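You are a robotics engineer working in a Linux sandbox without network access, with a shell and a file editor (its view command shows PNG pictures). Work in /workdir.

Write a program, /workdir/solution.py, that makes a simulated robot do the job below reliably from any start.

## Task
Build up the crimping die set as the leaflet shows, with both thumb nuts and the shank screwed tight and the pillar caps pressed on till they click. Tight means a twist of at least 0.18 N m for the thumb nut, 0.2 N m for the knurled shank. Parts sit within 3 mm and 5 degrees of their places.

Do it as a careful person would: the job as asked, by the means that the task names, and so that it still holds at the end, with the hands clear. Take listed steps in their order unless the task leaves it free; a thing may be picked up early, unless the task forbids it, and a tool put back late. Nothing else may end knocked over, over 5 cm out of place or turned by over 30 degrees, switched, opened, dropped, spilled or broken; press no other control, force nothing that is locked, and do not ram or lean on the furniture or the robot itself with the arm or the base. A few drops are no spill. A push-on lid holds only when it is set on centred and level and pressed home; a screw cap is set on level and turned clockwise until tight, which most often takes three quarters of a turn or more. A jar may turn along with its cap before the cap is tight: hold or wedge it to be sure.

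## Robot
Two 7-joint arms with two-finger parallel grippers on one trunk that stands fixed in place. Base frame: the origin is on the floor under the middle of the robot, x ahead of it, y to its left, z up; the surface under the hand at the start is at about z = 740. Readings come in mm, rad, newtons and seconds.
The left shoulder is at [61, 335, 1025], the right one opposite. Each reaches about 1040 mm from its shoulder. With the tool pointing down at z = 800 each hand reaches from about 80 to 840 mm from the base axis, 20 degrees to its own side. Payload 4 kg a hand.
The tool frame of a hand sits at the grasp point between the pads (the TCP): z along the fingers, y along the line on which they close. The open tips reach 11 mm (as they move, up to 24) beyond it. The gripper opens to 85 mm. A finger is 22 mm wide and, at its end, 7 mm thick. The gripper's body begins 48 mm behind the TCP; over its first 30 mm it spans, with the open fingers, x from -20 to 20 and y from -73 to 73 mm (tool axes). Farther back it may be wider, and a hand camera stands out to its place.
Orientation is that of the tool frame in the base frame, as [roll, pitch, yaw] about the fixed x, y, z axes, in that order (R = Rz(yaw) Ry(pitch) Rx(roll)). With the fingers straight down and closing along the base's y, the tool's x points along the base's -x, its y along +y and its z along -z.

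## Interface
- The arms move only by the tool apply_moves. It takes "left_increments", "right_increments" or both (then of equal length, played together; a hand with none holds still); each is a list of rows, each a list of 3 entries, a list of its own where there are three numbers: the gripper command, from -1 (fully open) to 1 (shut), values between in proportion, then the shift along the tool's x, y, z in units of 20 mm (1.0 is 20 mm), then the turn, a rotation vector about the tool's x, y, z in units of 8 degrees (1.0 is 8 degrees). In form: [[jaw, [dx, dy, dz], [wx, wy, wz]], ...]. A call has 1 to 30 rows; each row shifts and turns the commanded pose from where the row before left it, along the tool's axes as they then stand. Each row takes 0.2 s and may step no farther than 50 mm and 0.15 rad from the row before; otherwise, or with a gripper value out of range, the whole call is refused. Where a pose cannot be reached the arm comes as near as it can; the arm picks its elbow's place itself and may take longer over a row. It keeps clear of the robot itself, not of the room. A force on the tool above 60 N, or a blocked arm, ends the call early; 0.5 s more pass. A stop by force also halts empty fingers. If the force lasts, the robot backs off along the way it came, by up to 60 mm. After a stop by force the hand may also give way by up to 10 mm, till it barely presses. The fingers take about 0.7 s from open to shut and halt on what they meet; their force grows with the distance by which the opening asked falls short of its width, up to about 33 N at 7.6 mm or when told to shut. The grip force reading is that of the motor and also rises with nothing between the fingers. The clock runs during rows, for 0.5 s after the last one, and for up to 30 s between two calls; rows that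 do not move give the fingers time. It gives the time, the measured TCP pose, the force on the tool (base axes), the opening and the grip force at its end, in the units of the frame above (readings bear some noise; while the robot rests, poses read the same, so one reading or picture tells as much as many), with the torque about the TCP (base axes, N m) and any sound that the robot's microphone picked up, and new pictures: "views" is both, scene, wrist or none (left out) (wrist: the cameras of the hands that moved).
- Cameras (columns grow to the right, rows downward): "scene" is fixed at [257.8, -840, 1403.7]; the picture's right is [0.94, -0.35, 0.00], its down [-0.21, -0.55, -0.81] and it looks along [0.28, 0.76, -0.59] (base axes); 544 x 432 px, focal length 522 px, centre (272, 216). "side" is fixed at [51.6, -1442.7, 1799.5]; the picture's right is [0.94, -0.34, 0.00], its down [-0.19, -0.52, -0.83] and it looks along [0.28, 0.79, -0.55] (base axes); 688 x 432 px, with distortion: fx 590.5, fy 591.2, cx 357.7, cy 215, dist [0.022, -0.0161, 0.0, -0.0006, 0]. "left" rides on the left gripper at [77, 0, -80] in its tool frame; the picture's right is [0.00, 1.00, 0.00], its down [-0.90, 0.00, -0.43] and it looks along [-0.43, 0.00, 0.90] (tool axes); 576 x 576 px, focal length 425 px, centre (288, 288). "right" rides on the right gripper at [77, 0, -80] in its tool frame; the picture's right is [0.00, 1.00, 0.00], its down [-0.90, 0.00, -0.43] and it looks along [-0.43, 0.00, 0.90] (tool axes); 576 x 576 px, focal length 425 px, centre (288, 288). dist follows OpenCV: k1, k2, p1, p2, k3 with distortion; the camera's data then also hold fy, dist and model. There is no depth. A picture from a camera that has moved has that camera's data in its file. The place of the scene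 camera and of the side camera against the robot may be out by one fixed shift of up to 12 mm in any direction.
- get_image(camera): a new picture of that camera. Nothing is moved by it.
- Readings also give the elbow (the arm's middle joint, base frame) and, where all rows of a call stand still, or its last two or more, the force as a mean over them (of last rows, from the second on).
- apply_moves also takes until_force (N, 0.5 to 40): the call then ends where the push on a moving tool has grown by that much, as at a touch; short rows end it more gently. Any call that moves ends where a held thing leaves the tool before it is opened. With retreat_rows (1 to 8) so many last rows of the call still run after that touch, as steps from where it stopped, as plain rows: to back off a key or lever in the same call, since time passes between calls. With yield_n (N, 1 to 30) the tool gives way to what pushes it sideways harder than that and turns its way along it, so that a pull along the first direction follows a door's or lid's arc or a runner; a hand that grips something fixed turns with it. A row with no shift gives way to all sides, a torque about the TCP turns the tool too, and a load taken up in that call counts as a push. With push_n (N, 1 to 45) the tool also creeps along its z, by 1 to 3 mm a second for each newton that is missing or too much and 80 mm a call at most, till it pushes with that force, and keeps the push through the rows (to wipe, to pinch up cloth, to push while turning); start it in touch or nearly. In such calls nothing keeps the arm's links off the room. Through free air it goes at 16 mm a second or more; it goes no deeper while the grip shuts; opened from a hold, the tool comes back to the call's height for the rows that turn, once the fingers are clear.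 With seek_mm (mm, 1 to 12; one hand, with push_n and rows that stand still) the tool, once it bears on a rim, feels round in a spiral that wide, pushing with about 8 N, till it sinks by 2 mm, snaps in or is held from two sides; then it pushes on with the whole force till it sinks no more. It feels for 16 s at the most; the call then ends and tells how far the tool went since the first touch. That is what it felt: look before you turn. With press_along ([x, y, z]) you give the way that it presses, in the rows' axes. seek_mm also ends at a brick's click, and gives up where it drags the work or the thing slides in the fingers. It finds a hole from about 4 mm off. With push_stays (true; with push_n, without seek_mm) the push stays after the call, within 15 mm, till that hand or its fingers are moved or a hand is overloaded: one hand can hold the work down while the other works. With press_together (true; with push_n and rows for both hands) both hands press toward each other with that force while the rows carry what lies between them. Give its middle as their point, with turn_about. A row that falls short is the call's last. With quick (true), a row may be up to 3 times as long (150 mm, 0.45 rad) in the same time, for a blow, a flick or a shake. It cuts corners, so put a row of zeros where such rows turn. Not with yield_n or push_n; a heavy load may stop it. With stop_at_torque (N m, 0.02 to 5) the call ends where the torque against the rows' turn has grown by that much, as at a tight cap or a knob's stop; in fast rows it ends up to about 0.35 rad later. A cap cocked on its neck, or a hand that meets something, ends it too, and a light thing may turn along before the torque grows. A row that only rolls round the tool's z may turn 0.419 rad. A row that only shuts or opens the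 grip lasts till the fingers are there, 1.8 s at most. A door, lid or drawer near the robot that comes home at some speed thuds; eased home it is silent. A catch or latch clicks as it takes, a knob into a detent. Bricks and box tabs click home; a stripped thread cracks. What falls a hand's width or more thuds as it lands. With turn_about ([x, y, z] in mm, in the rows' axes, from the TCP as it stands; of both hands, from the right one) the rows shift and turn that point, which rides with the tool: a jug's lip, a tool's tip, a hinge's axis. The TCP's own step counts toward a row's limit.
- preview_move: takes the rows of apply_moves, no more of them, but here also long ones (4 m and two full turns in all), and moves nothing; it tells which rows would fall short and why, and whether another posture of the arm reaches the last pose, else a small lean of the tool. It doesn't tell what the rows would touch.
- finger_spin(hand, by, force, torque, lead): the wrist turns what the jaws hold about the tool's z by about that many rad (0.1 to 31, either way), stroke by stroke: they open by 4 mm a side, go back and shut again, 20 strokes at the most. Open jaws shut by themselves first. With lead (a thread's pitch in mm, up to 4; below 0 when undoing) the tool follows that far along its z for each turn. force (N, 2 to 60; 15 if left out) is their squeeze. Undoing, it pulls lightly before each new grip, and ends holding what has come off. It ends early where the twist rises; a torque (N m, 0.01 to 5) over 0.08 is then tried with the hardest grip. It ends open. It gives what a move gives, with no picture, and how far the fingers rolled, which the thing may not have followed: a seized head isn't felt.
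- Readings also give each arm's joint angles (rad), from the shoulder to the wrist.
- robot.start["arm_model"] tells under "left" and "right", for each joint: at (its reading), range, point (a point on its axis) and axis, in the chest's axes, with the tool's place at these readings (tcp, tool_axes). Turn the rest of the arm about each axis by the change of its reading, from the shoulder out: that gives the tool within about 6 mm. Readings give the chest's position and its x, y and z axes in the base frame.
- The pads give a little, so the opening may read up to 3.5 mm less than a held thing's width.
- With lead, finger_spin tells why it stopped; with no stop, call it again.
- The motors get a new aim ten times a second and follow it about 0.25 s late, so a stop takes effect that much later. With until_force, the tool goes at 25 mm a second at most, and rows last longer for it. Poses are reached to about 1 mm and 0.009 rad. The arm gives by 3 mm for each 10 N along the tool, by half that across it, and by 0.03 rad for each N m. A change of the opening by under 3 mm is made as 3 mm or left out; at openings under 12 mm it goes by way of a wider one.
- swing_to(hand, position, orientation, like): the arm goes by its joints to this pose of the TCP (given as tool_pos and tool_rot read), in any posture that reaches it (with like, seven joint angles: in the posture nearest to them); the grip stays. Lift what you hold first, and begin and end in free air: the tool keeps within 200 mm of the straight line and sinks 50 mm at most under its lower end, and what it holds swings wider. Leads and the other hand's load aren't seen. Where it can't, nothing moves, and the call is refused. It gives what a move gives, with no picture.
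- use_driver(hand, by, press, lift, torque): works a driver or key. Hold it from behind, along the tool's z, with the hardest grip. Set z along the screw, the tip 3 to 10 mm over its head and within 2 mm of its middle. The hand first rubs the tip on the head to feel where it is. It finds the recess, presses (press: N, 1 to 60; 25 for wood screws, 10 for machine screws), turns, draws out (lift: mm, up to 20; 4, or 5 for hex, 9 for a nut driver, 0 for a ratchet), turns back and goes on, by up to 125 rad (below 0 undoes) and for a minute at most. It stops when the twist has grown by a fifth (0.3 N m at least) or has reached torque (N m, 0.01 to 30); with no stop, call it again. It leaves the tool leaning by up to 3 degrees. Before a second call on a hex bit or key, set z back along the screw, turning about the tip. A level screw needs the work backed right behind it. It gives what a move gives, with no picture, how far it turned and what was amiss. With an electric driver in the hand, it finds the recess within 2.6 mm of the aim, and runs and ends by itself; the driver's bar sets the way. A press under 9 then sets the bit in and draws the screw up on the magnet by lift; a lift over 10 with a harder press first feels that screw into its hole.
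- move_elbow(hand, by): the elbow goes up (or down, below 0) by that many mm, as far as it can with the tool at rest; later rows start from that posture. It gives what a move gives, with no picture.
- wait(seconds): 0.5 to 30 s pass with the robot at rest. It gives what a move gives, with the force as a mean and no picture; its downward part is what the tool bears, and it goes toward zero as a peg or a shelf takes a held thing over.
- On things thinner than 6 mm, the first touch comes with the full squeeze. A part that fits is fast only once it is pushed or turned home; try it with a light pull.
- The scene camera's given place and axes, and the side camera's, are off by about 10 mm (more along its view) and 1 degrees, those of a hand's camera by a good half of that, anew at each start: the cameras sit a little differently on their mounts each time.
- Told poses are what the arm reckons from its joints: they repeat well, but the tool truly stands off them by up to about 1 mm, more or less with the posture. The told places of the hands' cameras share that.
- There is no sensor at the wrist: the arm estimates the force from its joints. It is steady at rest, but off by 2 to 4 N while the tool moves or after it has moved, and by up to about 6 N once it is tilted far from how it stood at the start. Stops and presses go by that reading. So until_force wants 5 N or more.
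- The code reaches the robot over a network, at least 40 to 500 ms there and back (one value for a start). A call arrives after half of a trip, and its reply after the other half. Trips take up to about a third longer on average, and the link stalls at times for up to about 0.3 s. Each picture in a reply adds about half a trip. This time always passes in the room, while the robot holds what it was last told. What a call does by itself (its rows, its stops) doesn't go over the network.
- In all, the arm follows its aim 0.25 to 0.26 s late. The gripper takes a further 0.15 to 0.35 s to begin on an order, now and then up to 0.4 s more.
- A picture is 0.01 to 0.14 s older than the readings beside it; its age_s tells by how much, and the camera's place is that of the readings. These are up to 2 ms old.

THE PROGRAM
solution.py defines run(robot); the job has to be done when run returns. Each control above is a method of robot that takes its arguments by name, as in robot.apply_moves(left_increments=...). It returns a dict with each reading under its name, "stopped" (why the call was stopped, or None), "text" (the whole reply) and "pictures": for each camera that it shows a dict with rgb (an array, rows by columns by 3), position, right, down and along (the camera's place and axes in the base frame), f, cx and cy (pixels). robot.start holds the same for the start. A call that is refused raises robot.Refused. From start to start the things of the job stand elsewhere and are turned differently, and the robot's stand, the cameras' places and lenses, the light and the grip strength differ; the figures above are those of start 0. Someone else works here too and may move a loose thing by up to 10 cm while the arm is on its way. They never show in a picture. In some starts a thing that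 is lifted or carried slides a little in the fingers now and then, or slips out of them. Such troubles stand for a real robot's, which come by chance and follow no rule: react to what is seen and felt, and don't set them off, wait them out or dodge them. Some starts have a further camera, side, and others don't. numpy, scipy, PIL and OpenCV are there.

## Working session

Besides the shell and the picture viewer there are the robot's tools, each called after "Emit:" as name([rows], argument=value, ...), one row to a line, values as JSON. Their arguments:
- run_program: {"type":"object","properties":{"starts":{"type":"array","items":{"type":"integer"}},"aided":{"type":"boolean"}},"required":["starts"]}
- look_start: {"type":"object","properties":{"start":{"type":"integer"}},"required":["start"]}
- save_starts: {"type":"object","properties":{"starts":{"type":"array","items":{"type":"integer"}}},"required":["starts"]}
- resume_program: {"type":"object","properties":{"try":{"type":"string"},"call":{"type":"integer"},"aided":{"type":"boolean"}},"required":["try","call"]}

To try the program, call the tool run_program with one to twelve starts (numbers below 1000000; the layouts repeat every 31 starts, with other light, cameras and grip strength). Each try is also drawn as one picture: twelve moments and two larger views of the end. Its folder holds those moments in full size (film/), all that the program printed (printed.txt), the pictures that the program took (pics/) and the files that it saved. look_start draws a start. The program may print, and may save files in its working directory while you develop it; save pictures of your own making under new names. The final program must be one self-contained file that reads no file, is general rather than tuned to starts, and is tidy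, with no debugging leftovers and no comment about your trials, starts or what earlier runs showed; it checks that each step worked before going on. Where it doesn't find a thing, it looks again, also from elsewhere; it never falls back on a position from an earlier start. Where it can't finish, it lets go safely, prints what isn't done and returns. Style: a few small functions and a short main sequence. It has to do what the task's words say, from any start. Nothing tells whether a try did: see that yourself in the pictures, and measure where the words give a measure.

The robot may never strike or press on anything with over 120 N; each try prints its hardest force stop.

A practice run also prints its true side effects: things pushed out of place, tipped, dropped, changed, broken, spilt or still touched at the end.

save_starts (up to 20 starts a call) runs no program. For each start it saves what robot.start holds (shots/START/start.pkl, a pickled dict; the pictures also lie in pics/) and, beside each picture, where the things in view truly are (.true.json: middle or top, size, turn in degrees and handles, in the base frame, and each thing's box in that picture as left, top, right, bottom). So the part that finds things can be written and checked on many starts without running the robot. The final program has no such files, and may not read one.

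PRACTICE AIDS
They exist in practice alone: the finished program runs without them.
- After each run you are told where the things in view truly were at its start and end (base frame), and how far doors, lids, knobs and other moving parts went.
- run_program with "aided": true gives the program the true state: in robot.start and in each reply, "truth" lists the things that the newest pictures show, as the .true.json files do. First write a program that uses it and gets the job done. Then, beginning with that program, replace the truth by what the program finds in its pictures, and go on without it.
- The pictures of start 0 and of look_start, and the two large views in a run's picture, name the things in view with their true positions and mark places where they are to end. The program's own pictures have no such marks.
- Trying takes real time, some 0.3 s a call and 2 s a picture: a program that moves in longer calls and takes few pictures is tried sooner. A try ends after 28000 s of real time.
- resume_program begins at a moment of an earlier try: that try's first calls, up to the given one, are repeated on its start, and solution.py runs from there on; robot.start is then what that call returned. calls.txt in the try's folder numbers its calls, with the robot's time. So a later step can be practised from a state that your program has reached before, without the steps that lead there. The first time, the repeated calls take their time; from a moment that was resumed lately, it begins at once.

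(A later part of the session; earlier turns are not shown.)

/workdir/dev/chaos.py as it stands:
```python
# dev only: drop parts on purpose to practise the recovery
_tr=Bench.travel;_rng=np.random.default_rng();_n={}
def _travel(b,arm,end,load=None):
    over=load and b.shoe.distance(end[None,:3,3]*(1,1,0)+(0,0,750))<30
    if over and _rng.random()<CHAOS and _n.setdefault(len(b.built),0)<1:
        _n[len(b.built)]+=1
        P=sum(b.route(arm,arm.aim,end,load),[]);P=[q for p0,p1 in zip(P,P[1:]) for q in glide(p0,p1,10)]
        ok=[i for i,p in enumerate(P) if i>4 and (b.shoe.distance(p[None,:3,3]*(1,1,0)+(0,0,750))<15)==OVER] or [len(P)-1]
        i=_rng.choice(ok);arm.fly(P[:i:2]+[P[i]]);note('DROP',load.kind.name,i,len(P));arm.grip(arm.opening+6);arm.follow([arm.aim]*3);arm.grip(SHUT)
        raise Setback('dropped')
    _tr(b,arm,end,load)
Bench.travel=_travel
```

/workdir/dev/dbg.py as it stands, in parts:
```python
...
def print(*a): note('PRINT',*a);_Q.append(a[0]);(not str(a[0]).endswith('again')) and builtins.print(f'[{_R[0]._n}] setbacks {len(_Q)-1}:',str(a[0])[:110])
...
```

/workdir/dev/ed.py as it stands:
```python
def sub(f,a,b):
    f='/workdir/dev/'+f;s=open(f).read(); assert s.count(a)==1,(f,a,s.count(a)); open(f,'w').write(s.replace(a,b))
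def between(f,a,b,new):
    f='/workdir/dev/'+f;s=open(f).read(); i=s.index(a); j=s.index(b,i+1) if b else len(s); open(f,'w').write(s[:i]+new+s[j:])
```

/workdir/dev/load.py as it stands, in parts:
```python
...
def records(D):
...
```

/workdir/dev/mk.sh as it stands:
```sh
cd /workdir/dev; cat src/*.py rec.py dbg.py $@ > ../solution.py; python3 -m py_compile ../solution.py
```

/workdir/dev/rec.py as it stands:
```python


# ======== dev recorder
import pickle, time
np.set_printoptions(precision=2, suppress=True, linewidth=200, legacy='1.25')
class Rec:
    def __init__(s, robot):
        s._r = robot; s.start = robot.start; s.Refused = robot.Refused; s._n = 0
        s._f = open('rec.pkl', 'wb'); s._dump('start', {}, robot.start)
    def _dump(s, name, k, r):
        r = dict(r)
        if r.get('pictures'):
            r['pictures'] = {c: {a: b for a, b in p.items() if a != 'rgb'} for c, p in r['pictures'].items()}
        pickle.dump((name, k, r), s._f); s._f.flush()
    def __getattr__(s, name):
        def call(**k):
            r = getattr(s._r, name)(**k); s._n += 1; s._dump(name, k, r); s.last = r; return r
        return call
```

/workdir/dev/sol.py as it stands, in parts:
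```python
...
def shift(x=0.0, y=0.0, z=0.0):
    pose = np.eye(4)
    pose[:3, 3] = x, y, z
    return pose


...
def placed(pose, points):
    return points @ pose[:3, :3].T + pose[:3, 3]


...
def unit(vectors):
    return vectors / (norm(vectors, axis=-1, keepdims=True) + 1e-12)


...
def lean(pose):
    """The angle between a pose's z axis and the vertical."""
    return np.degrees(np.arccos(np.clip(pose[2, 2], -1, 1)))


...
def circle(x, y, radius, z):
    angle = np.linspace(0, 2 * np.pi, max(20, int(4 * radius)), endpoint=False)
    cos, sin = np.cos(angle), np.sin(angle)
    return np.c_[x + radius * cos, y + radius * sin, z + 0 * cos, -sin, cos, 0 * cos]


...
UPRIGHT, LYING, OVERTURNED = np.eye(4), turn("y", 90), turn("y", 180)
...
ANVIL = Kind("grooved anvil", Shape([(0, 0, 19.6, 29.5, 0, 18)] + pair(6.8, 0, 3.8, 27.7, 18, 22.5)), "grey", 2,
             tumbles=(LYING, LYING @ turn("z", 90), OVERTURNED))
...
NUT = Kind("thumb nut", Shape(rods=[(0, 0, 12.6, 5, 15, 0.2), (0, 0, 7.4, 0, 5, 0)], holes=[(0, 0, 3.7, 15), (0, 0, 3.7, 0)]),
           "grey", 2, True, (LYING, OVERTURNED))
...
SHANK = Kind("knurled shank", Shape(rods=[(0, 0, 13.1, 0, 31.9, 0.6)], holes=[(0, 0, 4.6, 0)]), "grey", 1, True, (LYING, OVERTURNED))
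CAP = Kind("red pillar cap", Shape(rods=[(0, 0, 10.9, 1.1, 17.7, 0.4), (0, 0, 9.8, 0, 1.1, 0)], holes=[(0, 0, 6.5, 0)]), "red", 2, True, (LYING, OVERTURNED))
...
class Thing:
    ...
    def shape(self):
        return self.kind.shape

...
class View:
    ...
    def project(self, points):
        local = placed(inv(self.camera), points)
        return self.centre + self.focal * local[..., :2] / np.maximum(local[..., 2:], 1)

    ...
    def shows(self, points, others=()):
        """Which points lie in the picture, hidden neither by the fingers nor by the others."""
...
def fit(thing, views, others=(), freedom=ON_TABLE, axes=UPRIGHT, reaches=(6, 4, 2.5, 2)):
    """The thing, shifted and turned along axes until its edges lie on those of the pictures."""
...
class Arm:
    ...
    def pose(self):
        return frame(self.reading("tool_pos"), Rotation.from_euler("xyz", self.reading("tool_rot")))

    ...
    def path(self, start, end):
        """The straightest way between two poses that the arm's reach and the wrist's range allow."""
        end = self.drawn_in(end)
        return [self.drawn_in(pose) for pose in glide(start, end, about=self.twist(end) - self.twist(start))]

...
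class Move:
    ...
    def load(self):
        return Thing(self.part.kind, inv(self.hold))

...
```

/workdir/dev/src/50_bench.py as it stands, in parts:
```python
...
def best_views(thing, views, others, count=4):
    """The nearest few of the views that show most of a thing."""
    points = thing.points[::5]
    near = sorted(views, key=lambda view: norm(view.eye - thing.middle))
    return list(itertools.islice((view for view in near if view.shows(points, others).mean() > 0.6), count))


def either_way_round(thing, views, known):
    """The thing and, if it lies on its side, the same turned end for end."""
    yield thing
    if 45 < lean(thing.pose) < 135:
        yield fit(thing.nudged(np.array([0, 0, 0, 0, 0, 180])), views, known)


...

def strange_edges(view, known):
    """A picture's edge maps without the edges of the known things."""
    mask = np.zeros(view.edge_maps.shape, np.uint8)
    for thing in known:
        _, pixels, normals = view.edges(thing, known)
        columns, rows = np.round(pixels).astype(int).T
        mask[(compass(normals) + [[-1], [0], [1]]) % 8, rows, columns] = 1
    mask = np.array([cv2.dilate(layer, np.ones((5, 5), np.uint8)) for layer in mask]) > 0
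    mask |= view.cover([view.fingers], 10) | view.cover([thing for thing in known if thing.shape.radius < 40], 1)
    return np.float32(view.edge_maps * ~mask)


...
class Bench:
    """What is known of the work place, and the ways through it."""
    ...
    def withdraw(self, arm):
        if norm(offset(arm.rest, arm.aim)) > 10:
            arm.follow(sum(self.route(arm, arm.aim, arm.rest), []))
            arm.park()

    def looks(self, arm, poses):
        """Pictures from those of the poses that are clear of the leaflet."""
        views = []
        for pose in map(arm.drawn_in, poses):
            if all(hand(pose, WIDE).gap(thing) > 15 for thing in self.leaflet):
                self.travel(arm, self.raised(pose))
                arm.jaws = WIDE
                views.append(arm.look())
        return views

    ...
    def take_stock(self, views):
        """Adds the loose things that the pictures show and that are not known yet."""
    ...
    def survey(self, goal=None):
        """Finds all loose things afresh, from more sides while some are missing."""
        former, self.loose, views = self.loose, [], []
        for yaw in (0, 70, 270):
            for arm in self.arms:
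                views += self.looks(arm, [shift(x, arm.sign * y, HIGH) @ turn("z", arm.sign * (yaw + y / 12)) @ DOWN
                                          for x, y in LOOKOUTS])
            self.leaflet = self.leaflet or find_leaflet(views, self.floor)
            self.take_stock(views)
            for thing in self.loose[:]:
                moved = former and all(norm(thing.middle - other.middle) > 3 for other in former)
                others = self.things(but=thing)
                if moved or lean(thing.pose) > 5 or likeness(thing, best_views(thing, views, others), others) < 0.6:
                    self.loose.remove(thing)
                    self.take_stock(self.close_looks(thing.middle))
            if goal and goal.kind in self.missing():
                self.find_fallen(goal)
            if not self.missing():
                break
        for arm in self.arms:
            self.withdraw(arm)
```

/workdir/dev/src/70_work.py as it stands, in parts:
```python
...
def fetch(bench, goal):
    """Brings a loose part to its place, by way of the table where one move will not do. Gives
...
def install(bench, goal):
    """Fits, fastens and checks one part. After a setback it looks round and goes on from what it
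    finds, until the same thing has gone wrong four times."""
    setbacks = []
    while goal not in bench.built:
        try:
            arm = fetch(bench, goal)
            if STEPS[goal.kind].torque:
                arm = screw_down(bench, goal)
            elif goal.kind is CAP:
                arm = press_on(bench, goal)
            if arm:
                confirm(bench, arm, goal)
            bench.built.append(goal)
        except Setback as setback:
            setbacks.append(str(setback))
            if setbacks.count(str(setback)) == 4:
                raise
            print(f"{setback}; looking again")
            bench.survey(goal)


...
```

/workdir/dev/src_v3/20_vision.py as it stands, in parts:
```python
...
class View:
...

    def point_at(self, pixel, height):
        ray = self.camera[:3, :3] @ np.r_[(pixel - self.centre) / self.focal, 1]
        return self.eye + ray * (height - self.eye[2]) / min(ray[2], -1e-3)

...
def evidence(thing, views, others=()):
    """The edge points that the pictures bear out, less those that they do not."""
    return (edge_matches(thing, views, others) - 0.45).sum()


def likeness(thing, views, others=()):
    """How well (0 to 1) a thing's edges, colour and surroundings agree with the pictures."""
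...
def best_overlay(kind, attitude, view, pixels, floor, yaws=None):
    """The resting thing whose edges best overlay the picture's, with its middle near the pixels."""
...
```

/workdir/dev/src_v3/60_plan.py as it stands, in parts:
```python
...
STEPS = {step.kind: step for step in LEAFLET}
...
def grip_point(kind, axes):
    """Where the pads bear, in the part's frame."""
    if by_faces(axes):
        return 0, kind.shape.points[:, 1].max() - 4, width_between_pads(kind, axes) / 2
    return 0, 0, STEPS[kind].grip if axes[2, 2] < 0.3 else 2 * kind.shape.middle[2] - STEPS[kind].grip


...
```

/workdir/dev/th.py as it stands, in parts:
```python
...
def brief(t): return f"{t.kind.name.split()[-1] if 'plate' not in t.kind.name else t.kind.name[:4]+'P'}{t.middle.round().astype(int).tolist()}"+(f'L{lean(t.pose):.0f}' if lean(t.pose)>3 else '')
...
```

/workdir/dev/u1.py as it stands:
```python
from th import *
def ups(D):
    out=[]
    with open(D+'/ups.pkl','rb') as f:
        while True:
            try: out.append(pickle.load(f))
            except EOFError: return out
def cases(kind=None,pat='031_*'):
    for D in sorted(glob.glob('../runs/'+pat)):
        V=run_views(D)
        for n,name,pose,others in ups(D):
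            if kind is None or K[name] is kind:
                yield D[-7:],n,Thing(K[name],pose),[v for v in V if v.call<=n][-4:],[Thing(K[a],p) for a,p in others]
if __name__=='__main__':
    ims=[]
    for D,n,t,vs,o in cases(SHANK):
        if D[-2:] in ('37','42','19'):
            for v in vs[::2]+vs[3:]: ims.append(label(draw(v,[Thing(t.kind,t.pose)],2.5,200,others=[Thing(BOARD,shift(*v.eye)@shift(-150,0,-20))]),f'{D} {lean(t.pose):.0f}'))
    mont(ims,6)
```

View /workdir/dev/m.png

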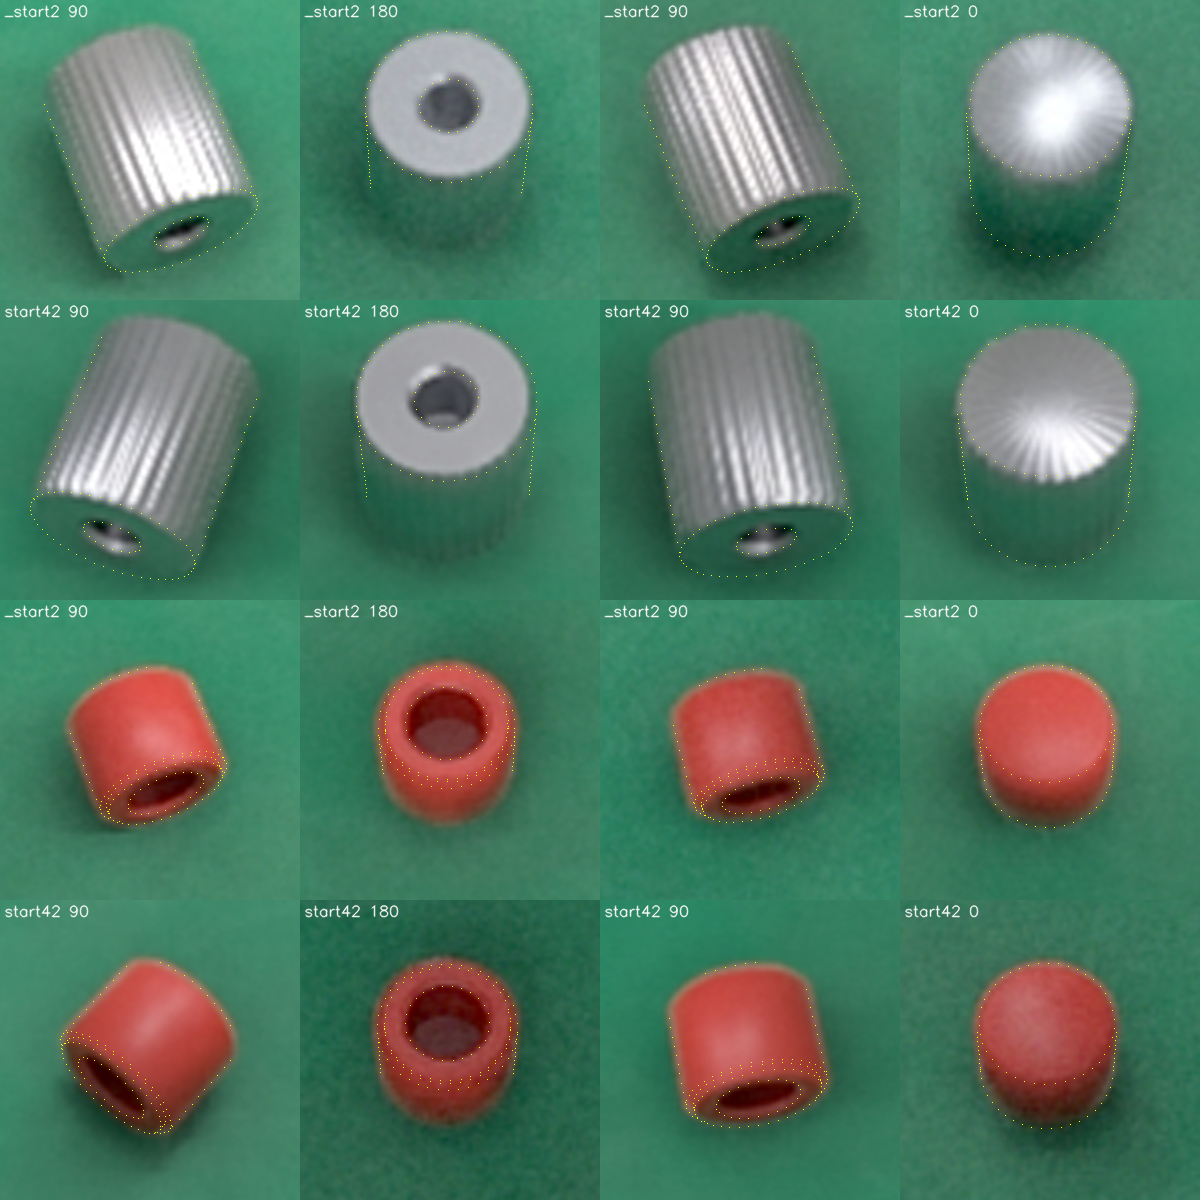

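```bash
cd /workdir/dev; export OMP_NUM_THREADS=1; cat > u4.py <<'E'
from u1 import *
def hollowness(thing, views, others):
    middle, ring = (placed(thing.pose, circle(0, 0, radius, 0)[:, :3]) for radius in (2.5, 8.5))
    score = [];
    for view in views:
        facing = unit(thing.middle - view.eye) @ thing.pose[:3, 2]
        if facing > 0.2 and view.shows(ring, others).all():
            dark, bright = (cv2.remap(view.image, np.float32([view.project(points)]), None, cv2.INTER_LINEAR).max(2) for points in (middle, ring))
            score.append((round(facing,2),round(0.75-np.percentile(dark, 20) / np.median(bright),2)))
    return score
for kind in (SHANK,CAP):
  for D,n,t,vs,o in cases(kind):
    a=fit(t,vs,o,reaches=(14,10,6,4,2.5,2));r=Thing(t.kind,a.pose@shift(z=2*t.shape.middle[2])@OVERTURNED);r=fit(r,vs,o)
    print(D,brief(t)[:3],round(lean(t.pose)),[x[1] for x in hollowness(a,vs,o)],'|',[x[1] for x in hollowness(r,vs,o)])
E
python3 u4.py; python3 - <<'E'
import sys;sys.path.insert(0,'/workdir/dev')
from th import *
for D,lo,hi in(('031_start32',838,848),('031_start42',500,512)):
    R=records('/workdir/runs/'+D)
    for i in range(lo,min(hi,len(R))):
        n,k,r=R[i]
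        if 'right_tool_pos' in r: print(i,n,[a[:5]+str(len(b)) for a,b in k.items() if 'incr' in a],np.round(r['right_tool_pos']),np.round(np.degrees(r['right_tool_rot'])),np.round(np.degrees(r['right_joint angles'])),r['stopped'])
E
```

```text
start19 sha 90 [0.17] | [-0.19, -0.23]
start19 sha 180 [0.49, 0.49, 0.43, 0.57] | []
start19 sha 90 [0.48] | [-0.19, -0.19]
start19 sha 0 [] | [-0.3, -0.41, -0.21, -0.59]
_start2 sha 90 [0.41] | [-0.14]
_start2 sha 180 [0.43, 0.53, 0.38, 0.53] | []
_start2 sha 90 [-0.05, 0.24] | [-0.21]
_start2 sha 0 [] | [-0.28, -0.38, -0.23, -0.56]
start32 sha 90 [0.24] | [-0.17]
start32 sha 180 [0.48, 0.55, 0.54, 0.54] | []
start37 sha 90 [-0.06] | [-0.13, -0.1]
start37 sha 180 [0.46, 0.48, 0.42, 0.57] | []
start37 sha 90 [-0.14, 0.44] | [-0.22]
start37 sha 0 [] | [-0.29, -0.4, -0.25, -0.56]
start42 sha 90 [-0.09, 0.08] | [-0.13]
start42 sha 180 [0.42, 0.48, 0.35, 0.57] | []
start42 sha 90 [0.04, -0.32] | []
start42 sha 0 [] | [-0.27, -0.31, -0.22, -0.57]
start56 sha 90 [0.08] | [-0.12, -0.09]
start19 cap 90 [0.22, 0.32] | [-0.02]
start19 cap 180 [0.4, 0.35, 0.47, 0.53] | []
start19 cap 90 [0.17] | [-0.11, -0.04]
start19 cap 0 [] | [-0.27, -0.24, -0.29, -0.32]
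_start2 cap 90 [0.28] | [-0.08]
_start2 cap 180 [0.47, 0.51, 0.53, 0.36] | []
_start2 cap 90 [0.23] | [-0.11, -0.07]
_start2 cap 0 [] | [-0.28, -0.3, -0.29, -0.26]
start32 cap 90 [0.2] | [-0.14, -0.17]
start32 cap 180 [0.5, 0.5, 0.5, 0.39] | []
start37 cap 90 [-0.11, -0.49] | [-0.09]
start37 cap 180 [0.44, 0.35, 0.46, 0.52] | []
start37 cap 90 [0.31] | [-0.17, -0.18]
start42 cap 90 [0.22] | [-0.17, -0.22]
start42 cap 180 [0.5, 0.53, 0.53, 0.39] | []
start42 cap 90 [0.26] | [-0.06, -0.11]
start42 cap 0 [] | [-0.28, -0.3, -0.29, -0.27]
start56 cap 90 [0.02] | [-0.22, -0.29]
start56 cap 180 [0.48, 0.5, 0.53, 0.36] | []
start56 cap 90 [-0.46, 0.05] | [-0.05]
start56 cap 0 [] | [-0.29, -0.29, -0.27, -0.26]
838 apply_moves ['right1'] [ 350. -400. 1060.] [-180.   -0. -123.] [  74.  -14.   74.  107.   14.   78. -126.] None
840 apply_moves ['right9'] [ 520. -420. 1060.] [-180.    0. -125.] [ 129.  -33.  114.   78.   30.   87. -138.] None
841 apply_moves ['right1'] [ 520. -420. 1060.] [-180.    0. -125.] [ 129.  -33.  114.   78.   30.   87. -138.] None
843 apply_moves ['right9'] [ 690. -400. 1060.] [ 180.   -0. -123.] [ 163.  -56.  125.   23.   46.  109. -126.] None
844 apply_moves ['right1'] [ 690. -400. 1060.] [ 180.   -0. -123.] [ 163.  -56.  125.   23.   46.  109. -126.] None
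846 apply_moves ['right13'] [ 674. -208. 1059.] [-180.    0. -107.] [ 175.  -59.   98.   30.   67.  112. -135.] None
847 apply_moves ['right3'] [ 673. -205. 1060.] [-180.    1. -107.] [ 175.  -59.   98.   31.   67.  112. -135.] None
500 apply_moves ['right8'] [344.  14. 913.] [180.   0. 160.] [ 66.  27.  23.  99. 167. -56. -59.] None
501 apply_moves ['right1'] [344.  14. 913.] [180.   0. 160.] [ 66.  27.  23.  99. 167. -56. -59.] None
503 apply_moves ['right11'] [373.  38. 913.] [-180.   -0.  100.] [  76.   35.   43.   92.  154.  -63. -107.] None
504 apply_moves ['right1'] [373.  38. 913.] [-180.   -0.  100.] [  76.   35.   43.   92.  154.  -63. -107.] None
506 apply_moves ['right11'] [410.  26. 912.] [-180.   -0.   40.] [  78.   42.   57.   89.  143.  -69. -155.] None
507 apply_moves ['right1'] [410.  26. 912.] [-180.   -0.   40.] [  78.   42.   57.   89.  143.  -69. -155.] None
509 apply_moves ['right21'] [396.  -1. 912.] [-180.   -0.  -12.] [  83.   81.  119.   95.  102. -118. -175.] None
510 apply_moves ['right12'] [395.  -2. 912.] [-180.   -0.  -13.] [  83.   81.  119.   95.  102. -117. -175.] None
511 apply_moves ['right23'] [ 351. -401. 1059.] [180.  -0. 147.] [ 78.  13. 110. 106. 167. -79.   1.] None
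```

```bash
cd /workdir/dev; export OMP_NUM_THREADS=1; python3 - <<'E'
from ed import *
between('src/50_bench.py','def either_way_round(','def strange_edges','''def hole_shows(thing, views, others):
    """How plainly a dark hole shows in a round thing's underside; below 0 if that is seen to have none."""
    middle, ring = (placed(thing.pose, circle(0, 0, radius, 0)[:, :3]) for radius in (2.5, 8.5))
    facing = [view for view in views
              if unit(thing.middle - view.eye) @ thing.pose[:3, 2] > 0.2 and view.shows(ring, others).all()]
    return max((0.75 - np.percentile(view.brightness(middle), 20) / np.median(view.brightness(ring))
                for view in facing), default=0)


def right_way_round(thing, views, others):
    """The thing, turned end for end if it can lie so and the pictures bear that out better."""
    if not any(attitude is OVERTURNED for attitude in thing.kind.tumbles):
        return thing
    reverse = fit(Thing(thing.kind, thing.pose @ shift(z=2 * thing.shape.middle[2]) @ OVERTURNED), views, others)
    merit = hole_shows if thing.kind in (SHANK, CAP) else evidence
    return max(thing, reverse, key=lambda way: merit(way, views, others))


def identify(kinds, view, pixels, views, known, floor):
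    """The resting thing that explains a patch of one picture best in all pictures, or None."""
    best, most = None, 0
    for kind in kinds:
        weight = 1 if sum(thing.kind is kind for thing in known) < kind.count else 0.4
        for attitude in (UPRIGHT, *kind.tumbles):
            thing = best_overlay(kind, attitude, view, pixels, floor)
            if witnesses := best_views(thing, views, known):
                thing = fit(fit(thing, [view], known, reaches=(3, 2)), witnesses, known)
                score = weight * evidence(thing, witnesses, known)
                if score > most and likeness(thing, witnesses, known) > 0.47:
                    best, most = right_way_round(thing, witnesses, known), score
    return best


''')
sub('src/20_vision.py','''    def point_at(self''','''    def brightness(self, points):
        return cv2.remap(self.image, np.float32([self.project(points)]), None, cv2.INTER_LINEAR).max(2) + 1

    def point_at(self''')
sub('src/50_bench.py','''        views = []
        for pose in map(arm.drawn_in, poses):''','''        self.withdraw(arm)
        views = []
        for pose in map(arm.drawn_in, poses):''')
sub('src/70_work.py','''        try:
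            arm = fetch(bench, goal)
''','''        try:
            if setbacks:
                bench.survey(goal)
            arm = fetch(bench, goal)
''')
sub('src/70_work.py','''looking again")
            bench.survey(goal)
''','''looking again")
''')
E
cat > u5.py <<'E'
from u1 import *
bad=0;N=0
for D,n,t,vs,o in cases(None):
    b=Bench.__new__(Bench);b.shoe=o[0];b.floor=o[0].pose[2,3];b.built=[];b.leaflet=[];b.loose=o[1:]
    b.take_stock(vs);new=b.loose[len(o)-1:];N+=1
    ok=len(new)==1 and new[0].kind is t.kind and lean(inv(t.pose)@new[0].pose)<45
    if not ok:
        a=fit(t,vs,o,reaches=(14,10,6,4,2.5,2))
        print(D,n,brief(t),round(evidence(a,vs,o)),[(brief(x),round(evidence(x,vs,o)),round(lean(inv(a.pose)@x.pose))) for x in new])
print(N)
E
python3 u5.py; grep -h -A12 'sighted' ../runs/031_start19/log.txt | grep -B8 -A3 SURVEY | cut -c1-130 | tail -14;  sed -n 30,39p ../runs/031_start32/log.txt | cut -c1-130; sed -n 55,59p ../runs/031_start32/log.txt | cut -c1-130
```

```text
start37 242 cap[380, -40, 751]L90 85 [('cap[380, -40, 751]L90', 83, 179)]
start42 379 nut[380, 40, 753]L90 124 [('nut[384, 37, 753]L90', 33, 180)]
73
[347] sighted [-0.    0.06  0.  ] 0.63 w 21.5 32.7
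[351] hold [-0.   -0.06  0.06  0.    0.    0.  ] 0.71 0.73  21.5
[369] close looks [500.    40.   748.93] 4
[369] UP cap[500, 40, 749] ['cap[500, 39, 749]'] True
[428] close looks [499.69  41.04 748.93] 4
[442] close looks [425.91 -85.2  747.58] 4
[456] close looks [626.98 121.27 751.33] 4
[469] close looks [380.63  42.52 756.03] 4
[471] SURVEY 36 s cap[729, -538, 749] puncP[534, -325, 763] stand[722, -318, 755] punch[674, -258, 763] punch[668, -294, 763] spri
[476] sighted [-0.21  0.74 -0.62] 0.77 w 43.5 0.1
[481] sighted [ 0.54 -0.14  0.17] 0.84 w 30.0 32.9
[485] hold [ 0.63  0.19 -0.68 -0.02  1.85 -0.05] 0.77 0.9  30.0
[367] close looks [380.    80.   751.02] 4
[367] UP cap[380, 80, 751]L90 ['cap[376, 80, 751]L90'] True
[375] sighted [0.   0.85 0.  ] 0.51 w 35.6 0.0
[380] sighted [-0.    0.66 -0.  ] 0.51 w 20.5 30.7
[384] hold [-0.   -0.1   0.35 -0.   -0.   -0.  ] 0.6 0.68  20.5
[400] close looks [380.   -80.   748.98] 4
[400] UP cap[380, -80, 749]L180 ['cap[379, -78, 749]L180'] True
[461] close looks [ 320.53 -219.73  754.88] 4
[474] close looks [320.74 -32.22 748.98] 4
[524] close looks [706.94  10.07 751.38] 4
[669] UP nut[420, -120, 748]L180 ['nut[420, -119, 748]L180'] True
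[676] sighted [ 0.02  0.53 -0.  ] 0.93 w 38.9 0.0
[733] close looks [ 320.94 -219.84  754.88] 4
[746] close looks [ 415.92 -123.39  747.63] 4
[759] close looks [320.87 -32.18 748.98] 4
```

```bash
cd /workdir/dev; export OMP_NUM_THREADS=1; python3 - <<'E'
from ed import *
sub('src/60_plan.py','''    return 0, 0, STEPS[kind].grip if axes[2, 2] < 0.3 else 2 * kind.shape.middle[2] - STEPS[kind].grip
''','''    body = kind.shape.solids[0][:, 2]
    return 0, 0, STEPS[kind].grip if axes[2, 2] < 0.3 else body.min() + body.max() - STEPS[kind].grip
''')
sub('src/50_bench.py','''    reverse = fit(Thing(thing.kind, thing.pose @ shift(z=2 * thing.shape.middle[2]) @ OVERTURNED), views, others)
''','''    reverse = Thing(thing.kind, thing.pose @ shift(z=2 * thing.shape.middle[2]) @ OVERTURNED)
    reverse = fit(reverse, views, others, reaches=(14, 10, 6, 4, 2.5, 2))
''')
E
python3 u5.py; python3 - <<'E'
from th import *
R=records('/workdir/runs/031_start32')
for i in range(676,684):
    n,k,r=R[i]
    if 'right_tool_pos' in r: print(i,n,[a[:5]+str(len(b)) for a,b in k.items() if 'incr' in a],r['right_width'],r['left_width'],r['stopped'])
E
cat tp.py | head -30
```

```text
start37 242 cap[380, -40, 751]L90 85 [('cap[380, -40, 751]L90', 83, 179)]
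73
677 apply_moves ['right2'] 38.9 84.8 None
678 apply_moves ['right10'] 38.9 84.8 None
679 apply_moves ['right1'] 0.0 84.8 None
680 apply_moves ['right1'] 32.7 84.8 None
681 apply_moves ['right2'] 32.7 84.8 None
682 apply_moves ['right26'] 32.7 84.8 None
683 apply_moves ['right1'] 85.1 84.8 None
from th import *
# dry-run the planner through whole builds
def dry(D):
    b=bench_at(D,150);b.built=[];b.loose=things(states(D)[0],'loose');out=[];T=time.process_time()
    try:
      for goal in goals(b):
        for _ in range(8):
            m=next_move(b,goal);b.loose.remove(m.part)
            if not m.fits or m.cost>18: out.append(f"{'FIT' if m.fits else 'STAGE'} {brief(m.part)} {m.arm.side[0]} t{180-lean(m.hold):.0f} c{m.cost:.0f}"+('' if m.fits else f'@{len(b.built)}'))
            if m.fits: break
            b.loose.append(m.end)
        else: raise Setback('loop')
        b.built.append(goal)
    except Setback as e: out.append('FAIL '+str(e))
    print(D[8:],round(time.process_time()-T),'s',' | '.join(out),flush=True)
if __name__=='__main__':
    from multiprocessing import Pool
    Pool(2).map(dry,sorted(glob.glob('../runs/'+sys.argv[1])),1)
```

```bash
cd /workdir/dev; cat > c2.py <<'E'
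CHAOS,OVER=1.0,False
_tr2=Bench.travel
def _travel2(b,arm,end,load=None):
    (_tr2 if load and load.kind in (SHANK,CAP,NUT,ANVIL) else _tr)(b,arm,end,load)
Bench.travel=_travel2
E
sh mk.sh chaos.py c2.py
```

```text
(no output)
```

Emit:
run_program(starts=[32,37,56,42,2,19])

```text
start 32: the program ran to its end; ended at 2823 s after 1622 calls; force stops 0; side effects: none; picture: runs/032_start32/film.png
truly, at the start (base frame, mm): brass strip guide middle [621.0, 277.0, 745.0], turned 130.0 degrees; punch plate middle [667.0, -435.0, 763.0], turned 74.0 degrees; backing plate middle [564.0, -222.0, 745.0], turned 60.0 degrees; grooved anvil middle [708.0, 9.0, 751.0], turned -153.0 degrees; blue die spring middle [480.0, 206.0, 762.0], turned 70.0 degrees; curling punch middle [756.0, -283.0, 763.0], turned -155.0 degrees; grooved anvil middle [543.0, 387.0, 751.0], turned 174.0 degrees; blue die spring middle [777.0, 116.0, 762.0], turned -104.0 degrees; curling punch middle [534.0, -78.0, 763.0], turned -148.0 degrees; thumb nut middle [487.0, -15.0, 747.0], turned -16.0 degrees; red pillar cap middle [459.0, -71.0, 749.0], turned -148.0 degrees; thumb nut middle [689.0, 451.0, 747.0], turned 167.0 degrees; red pillar cap middle [569.0, -335.0, 749.0], turned 80.0 degrees; knurled shank middle [724.0, 120.0, 756.0], turned -118.0 degrees
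truly, at the end (base frame, mm): brass strip guide middle [585.0, 50.0, 765.0], turned 90.0 degrees; punch plate middle [635.0, 51.0, 828.0], turned 90.0 degrees; backing plate middle [634.0, 51.0, 834.0], turned 90.0 degrees; grooved anvil middle [636.0, 28.0, 763.0], turned 90.0 degrees; blue die spring middle [636.0, 120.0, 782.0], turned 70.0 degrees; curling punch middle [634.0, 28.0, 806.0], turned 138.0 degrees; grooved anvil middle [635.0, 72.0, 763.0], turned 90.0 degrees; blue die spring middle [636.0, -20.0, 782.0], turned -119.0 degrees; curling punch middle [635.0, 73.0, 806.0], turned 3.0 degrees; thumb nut middle [585.0, 90.0, 777.0], turned -5.0 degrees; red pillar cap middle [635.0, 120.0, 832.0], turned 171.0 degrees; thumb nut middle [585.0, 10.0, 777.0], turned 101.0 degrees; red pillar cap middle [635.0, -20.0, 832.0], turned 160.0 degrees; knurled shank middle [635.0, 51.0, 855.0], turned -158.0 degrees
[1620] setbacks 8: The die set is built.

start 37: the program ran to its end; ended at 3113 s after 1654 calls; force stops 0; side effects: none; picture: runs/032_start37/film.png
truly, at the start (base frame, mm): brass strip guide middle [709.0, 317.0, 745.0], turned -4.0 degrees; punch plate middle [383.0, -258.0, 763.0], turned -163.0 degrees; backing plate middle [696.0, -433.0, 745.0], turned -151.0 degrees; grooved anvil middle [652.0, 218.0, 751.0], turned 167.0 degrees; blue die spring middle [741.0, 41.0, 762.0], turned -178.0 degrees; curling punch middle [476.0, -116.0, 763.0], turned -64.0 degrees; grooved anvil middle [676.0, 391.0, 751.0], turned 119.0 degrees; blue die spring middle [342.0, 373.0, 762.0], turned 78.0 degrees; curling punch middle [526.0, -372.0, 763.0], turned 117.0 degrees; thumb nut middle [449.0, 241.0, 747.0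], turned -67.0 degrees; red pillar cap middle [520.0, 29.0, 749.0], turned 129.0 degrees; thumb nut middle [540.0, 196.0, 747.0], turned -124.0 degrees; red pillar cap middle [712.0, -41.0, 749.0], turned 40.0 degrees; knurled shank middle [407.0, 183.0, 756.0], turned -120.0 degrees
truly, at the end (base frame, mm): brass strip guide middle [585.0, 0.0, 765.0], turned -90.0 degrees; punch plate middle [635.0, 0.0, 828.0], turned 90.0 degrees; backing plate middle [636.0, 0.0, 834.0], turned -90.0 degrees; grooved anvil middle [636.0, 22.0, 763.0], turned 90.0 degrees; blue die spring middle [636.0, 70.0, 782.0], turned 171.0 degrees; curling punch middle [635.0, 22.0, 806.0], turned 85.0 degrees; grooved anvil middle [635.0, -22.0, 763.0], turned -90.0 degrees; blue die spring middle [635.0, -70.0, 782.0], turned 142.0 degrees; curling punch middle [635.0, -23.0, 806.0], turned 42.0 degrees; thumb nut middle [585.0, 40.0, 777.0], turned -87.0 degrees; red pillar cap middle [635.0, 70.0, 832.0], turned 8.0 degrees; thumb nut middle [585.0, -40.0, 777.0], turned -130.0 degrees; red pillar cap middle [635.0, -70.0, 832.0], turned 150.0 degrees; knurled shank middle [635.0, 0.0, 855.0], turned -86.0 degrees
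[1652] setbacks 8: The die set is built.

start 56: the program ran to its end; ended at 2608 s after 1571 calls; force stops 0; side effects: none; picture: runs/032_start56/film.png
truly, at the start (base frame, mm): brass strip guide middle [707.0, 121.0, 745.0], turned -94.0 degrees; punch plate middle [490.0, -25.0, 763.0], turned -68.0 degrees; backing plate middle [601.0, -82.0, 745.0], turned -107.0 degrees; grooved anvil middle [760.0, 192.0, 751.0], turned -15.0 degrees; blue die spring middle [646.0, 454.0, 762.0], turned 37.0 degrees; curling punch middle [748.0, -102.0, 763.0], turned 52.0 degrees; grooved anvil middle [513.0, 136.0, 751.0], turned 120.0 degrees; blue die spring middle [571.0, 310.0, 762.0], turned -35.0 degrees; curling punch middle [620.0, -196.0, 763.0], turned 148.0 degrees; thumb nut middle [491.0, 407.0, 747.0], turned -143.0 degrees; red pillar cap middle [526.0, -156.0, 749.0], turned -81.0 degrees; thumb nut middle [472.0, 204.0, 747.0], turned 76.0 degrees; red pillar cap middle [830.0, -230.0, 749.0], turned 123.0 degrees; knurled shank middle [514.0, 537.0, 756.0], turned -107.0 degrees
truly, at the end (base frame, mm): brass strip guide middle [586.0, 150.0, 765.0], turned -90.0 degrees; punch plate middle [635.0, 150.0, 828.0], turned -90.0 degrees; backing plate middle [636.0, 149.0, 834.0], turned -90.0 degrees; grooved anvil middle [635.0, 128.0, 763.0], turned -90.0 degrees; blue die spring middle [636.0, 80.0, 782.0], turned -8.0 degrees; curling punch middle [635.0, 128.0, 806.0], turned 127.0 degrees; grooved anvil middle [635.0, 172.0, 763.0], turned 90.0 degrees; blue die spring middle [635.0, 219.0, 782.0], turned -50.0 degrees; curling punch middle [635.0, 171.0, 806.0], turned -77.0 degrees; thumb nut middle [585.0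, 110.0, 777.0], turned 134.0 degrees; red pillar cap middle [635.0, 220.0, 832.0], turned -114.0 degrees; thumb nut middle [585.0, 190.0, 777.0], turned 54.0 degrees; red pillar cap middle [635.0, 80.0, 832.0], turned -118.0 degrees; knurled shank middle [635.0, 150.0, 855.0], turned 170.0 degrees
[1569] setbacks 7: The die set is built.

start 42: the program ran to its end; ended at 571 s after 304 calls; force stops 0; side effects: none; picture: runs/032_start42/film.png
truly, at the start (base frame, mm): brass strip guide middle [532.0, 197.0, 745.0], turned 12.0 degrees; punch plate middle [694.0, -500.0, 763.0], turned -35.0 degrees; backing plate middle [371.0, -144.0, 745.0], turned -130.0 degrees; grooved anvil middle [689.0, 246.0, 751.0], turned -70.0 degrees; blue die spring middle [652.0, 119.0, 762.0], turned 152.0 degrees; curling punch middle [612.0, -353.0, 763.0], turned -16.0 degrees; grooved anvil middle [716.0, -44.0, 751.0], turned -79.0 degrees; blue die spring middle [621.0, 177.0, 762.0], turned -85.0 degrees; curling punch middle [597.0, -216.0, 763.0], turned -47.0 degrees; thumb nut middle [693.0, 61.0, 747.0], turned -77.0 degrees; red pillar cap middle [668.0, -212.0, 749.0], turned -164.0 degrees; thumb nut middle [545.0, 145.0, 747.0], turned 100.0 degrees; red pillar cap middle [662.0, -273.0, 749.0], turned 31.0 degrees; knurled shank middle [589.0, 302.0, 756.0], turned -163.0 degrees; crimping die set leaflet middle [861.0, 0.0, 873.0], turned -88.0 degrees
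truly, at the end (base frame, mm): brass strip guide middle [532.0, 197.0, 745.0], turned 12.0 degrees; punch plate middle [694.0, -500.0, 763.0], turned -35.0 degrees; backing plate middle [371.0, -144.0, 745.0], turned -130.0 degrees; grooved anvil middle [635.0, -28.0, 763.0], turned -90.0 degrees; blue die spring middle [652.0, 119.0, 762.0], turned 152.0 degrees; curling punch middle [612.0, -353.0, 763.0], turned -16.0 degrees; grooved anvil middle [686.0, -38.0, 751.0], turned -146.0 degrees; blue die spring middle [621.0, 177.0, 762.0], turned -85.0 degrees; curling punch middle [597.0, -216.0, 763.0], turned -47.0 degrees; thumb nut middle [693.0, 61.0, 747.0], turned -77.0 degrees; red pillar cap middle [668.0, -212.0, 749.0], turned -164.0 degrees; thumb nut middle [545.0, 145.0, 747.0], turned 100.0 degrees; red pillar cap middle [662.0, -273.0, 749.0], turned 31.0 degrees; knurled shank middle [589.0, 302.0, 756.0], turned -163.0 degrees
[304] setbacks 4: Stopped: no grooved anvil can be taken where it lies. Not done: grooved anvil, brass strip guide, thumb nut, t

start 2: the program ran to its end; ended at 3142 s after 1719 calls; force stops 0; side effects: none; picture: runs/032_start2/film.png
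truly, at the start (base frame, mm): brass strip guide middle [869.0, 274.0, 745.0], turned -10.0 degrees; punch plate middle [733.0, -26.0, 763.0], turned -113.0 degrees; backing plate middle [560.0, -161.0, 745.0], turned 129.0 degrees; grooved anvil middle [520.0, 31.0, 751.0], turned 30.0 degrees; blue die spring middle [759.0, 177.0, 762.0], turned -36.0 degrees; curling punch middle [448.0, -248.0, 763.0], turned -62.0 degrees; grooved anvil middle [441.0, -155.0, 751.0], turned 107.0 degrees; blue die spring middle [534.0, 246.0, 762.0], turned 39.0 degrees; curling punch middle [402.0, -295.0, 763.0], turned 77.0 degrees; thumb nut middle [463.0, 96.0, 747.0], turned 110.0 degrees; red pillar cap middle [667.0, -287.0, 749.0], turned 60.0 degrees; thumb nut middle [672.0, 210.0, 747.0], turned -69.0 degrees; red pillar cap middle [571.0, -323.0, 749.0], turned -7.0 degrees; knurled shank middle [645.0, 262.0, 756.0], turned -77.0 degrees
truly, at the end (base frame, mm): brass strip guide middle [586.0, 0.0, 765.0], turned -90.0 degrees; punch plate middle [635.0, 0.0, 828.0], turned -90.0 degrees; backing plate middle [636.0, -1.0, 834.0], turned -90.0 degrees; grooved anvil middle [635.0, -22.0, 763.0], turned 90.0 degrees; blue die spring middle [636.0, -70.0, 782.0], turned -52.0 degrees; curling punch middle [636.0, 22.0, 806.0], turned 28.0 degrees; grooved anvil middle [636.0, 22.0, 763.0], turned 90.0 degrees; blue die spring middle [636.0, 70.0, 782.0], turned 24.0 degrees; curling punch middle [635.0, -22.0, 806.0], turned 2.0 degrees; thumb nut middle [585.0, 40.0, 777.0], turned 92.0 degrees; red pillar cap middle [635.0, 70.0, 832.0], turned 149.0 degrees; thumb nut middle [585.0, -40.0, 777.0], turned -116.0 degrees; red pillar cap middle [635.0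, -70.0, 832.0], turned 156.0 degrees; knurled shank middle [635.0, -1.0, 855.0], turned -178.0 degrees
[1717] setbacks 7: The die set is built.

start 19: the program ran to its end; ended at 3007 s after 1717 calls; force stops 0; side effects: none; picture: runs/032_start19/film.png
truly, at the start (base frame, mm): brass strip guide middle [603.0, 368.0, 745.0], turned 65.0 degrees; punch plate middle [534.0, -327.0, 763.0], turned 33.0 degrees; backing plate middle [478.0, -159.0, 745.0], turned 15.0 degrees; grooved anvil middle [714.0, -126.0, 751.0], turned -174.0 degrees; blue die spring middle [722.0, -7.0, 762.0], turned 118.0 degrees; curling punch middle [668.0, -295.0, 763.0], turned 145.0 degrees; grooved anvil middle [627.0, 122.0, 751.0], turned 43.0 degrees; blue die spring middle [897.0, 128.0, 762.0], turned 65.0 degrees; curling punch middle [674.0, -259.0, 763.0], turned 95.0 degrees; thumb nut middle [463.0, -47.0, 747.0], turned 143.0 degrees; red pillar cap middle [728.0, -539.0, 749.0], turned 3.0 degrees; thumb nut middle [751.0, 77.0, 747.0], turned 19.0 degrees; red pillar cap middle [527.0, -101.0, 749.0], turned 31.0 degrees; knurled shank middle [409.0, 315.0, 756.0], turned 147.0 degrees; crimping die set leaflet middle [892.0, -179.0, 873.0], turned -80.0 degrees
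truly, at the end (base frame, mm): brass strip guide middle [586.0, -100.0, 765.0], turned -90.0 degrees; punch plate middle [635.0, -100.0, 828.0], turned 90.0 degrees; backing plate middle [634.0, -100.0, 834.0], turned 90.0 degrees; grooved anvil middle [636.0, -78.0, 763.0], turned 90.0 degrees; blue die spring middle [636.0, -30.0, 782.0], turned 118.0 degrees; curling punch middle [635.0, -123.0, 806.0], turned 70.0 degrees; grooved anvil middle [636.0, -121.0, 763.0], turned 90.0 degrees; blue die spring middle [635.0, -169.0, 782.0], turned 24.0 degrees; curling punch middle [636.0, -78.0, 806.0], turned 155.0 degrees; thumb nut middle [585.0, -60.0, 777.0], turned 105.0 degrees; red pillar cap middle [635.0, -170.0, 832.0], turned 124.0 degrees; thumb nut middle [585.0, -140.0, 777.0], turned -32.0 degrees; red pillar cap middle [635.0, -30.0, 832.0], turned 91.0 degrees; knurled shank middle [635.0, -100.0, 855.0], turned -15.0 degrees
[1715] setbacks 8: The die set is built.
```

```bash
cd /workdir/dev; head -c 2500 t8.py; echo; grep -h 'PRINT' ../runs/01[4-7]_*/log.txt ../runs/020_*/log.txt ../runs/030_*/log.txt | sed 's/^\[[0-9]*\] //; s/left\|right/X/' | cut -c1-70 | sort | uniq -c | sort -rn | head -24
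```

```text
from th import *
import re
sol.note=lambda *a:print('   ',*a)
def job(x):
    D,c,name,old=x;b=bench_at(D,c);V=[v for v in run_views(D) if c-16<v.call<=c][-4:]
    t=time.process_time();r=search_die_set(K[name],V,b.things(),[b.shoe,*b.built]);print(D[8:],c,name,old,'->',r and brief(r),round(time.process_time()-t),'s',flush=True)
J=[]
for D in sorted(glob.glob('../runs/'+sys.argv[1])):
    seen=set()
    for l in open(D+'/log.txt'):
        if 'FALLEN' in l: name=l.split('FALLEN')[1].strip()
        if 'die set search' in l and name not in seen and re.search(sys.argv[2],name): seen.add(name);J.append((D,int(l[1:l.index(']')]),name,l.split('search')[1].strip()))
from multiprocessing import Pool
Pool(2).map(job,J,1)

     31 PRINT The die set is built.
     14 PRINT a part slipped out of the X hand; looking again
      9 PRINT no brass strip guide can be taken where it lies; looking again
      6 PRINT the grooved anvil is not where it was expected; looking again
      6 PRINT the curling punch is not where it was expected; looking again
      6 PRINT no red pillar cap can be taken where it lies; looking again
      6 PRINT no grooved anvil was found; looking again
      3 PRINT the thumb nut is not where it was expected; looking again
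      3 PRINT the brass strip guide is not where it was expected; looking agai
      3 PRINT the brass strip guide could not be brought within reach of its p
      2 PRINT the punch plate is not where it was expected; looking again
      2 PRINT stopped in row 5 (X hand): the held thing left the tool; the com
      2 PRINT Stopped: no brass strip guide can be taken where it lies. Not do
      1 PRINT the thumb nut would not come tight; looking again
      1 PRINT the red pillar cap would not go into its place; looking again
      1 PRINT the knurled shank would not come tight; looking again
      1 PRINT the knurled shank is not where it was expected; looking again
      1 PRINT the knurled shank could not be brought within reach of its place
      1 PRINT the fingers did not close on the thumb nut; looking again
      1 PRINT the blue die spring is not where it was expected; looking again
      1 PRINT the X hand fell short; looking again
      1 PRINT stopped in row 9 (X hand): the held thing left the tool; the com
      1 PRINT stopped in row 8 (X hand): the held thing left the tool; the com
      1 PRINT stopped in row 6 (X hand): the held thing left the tool; the com
```

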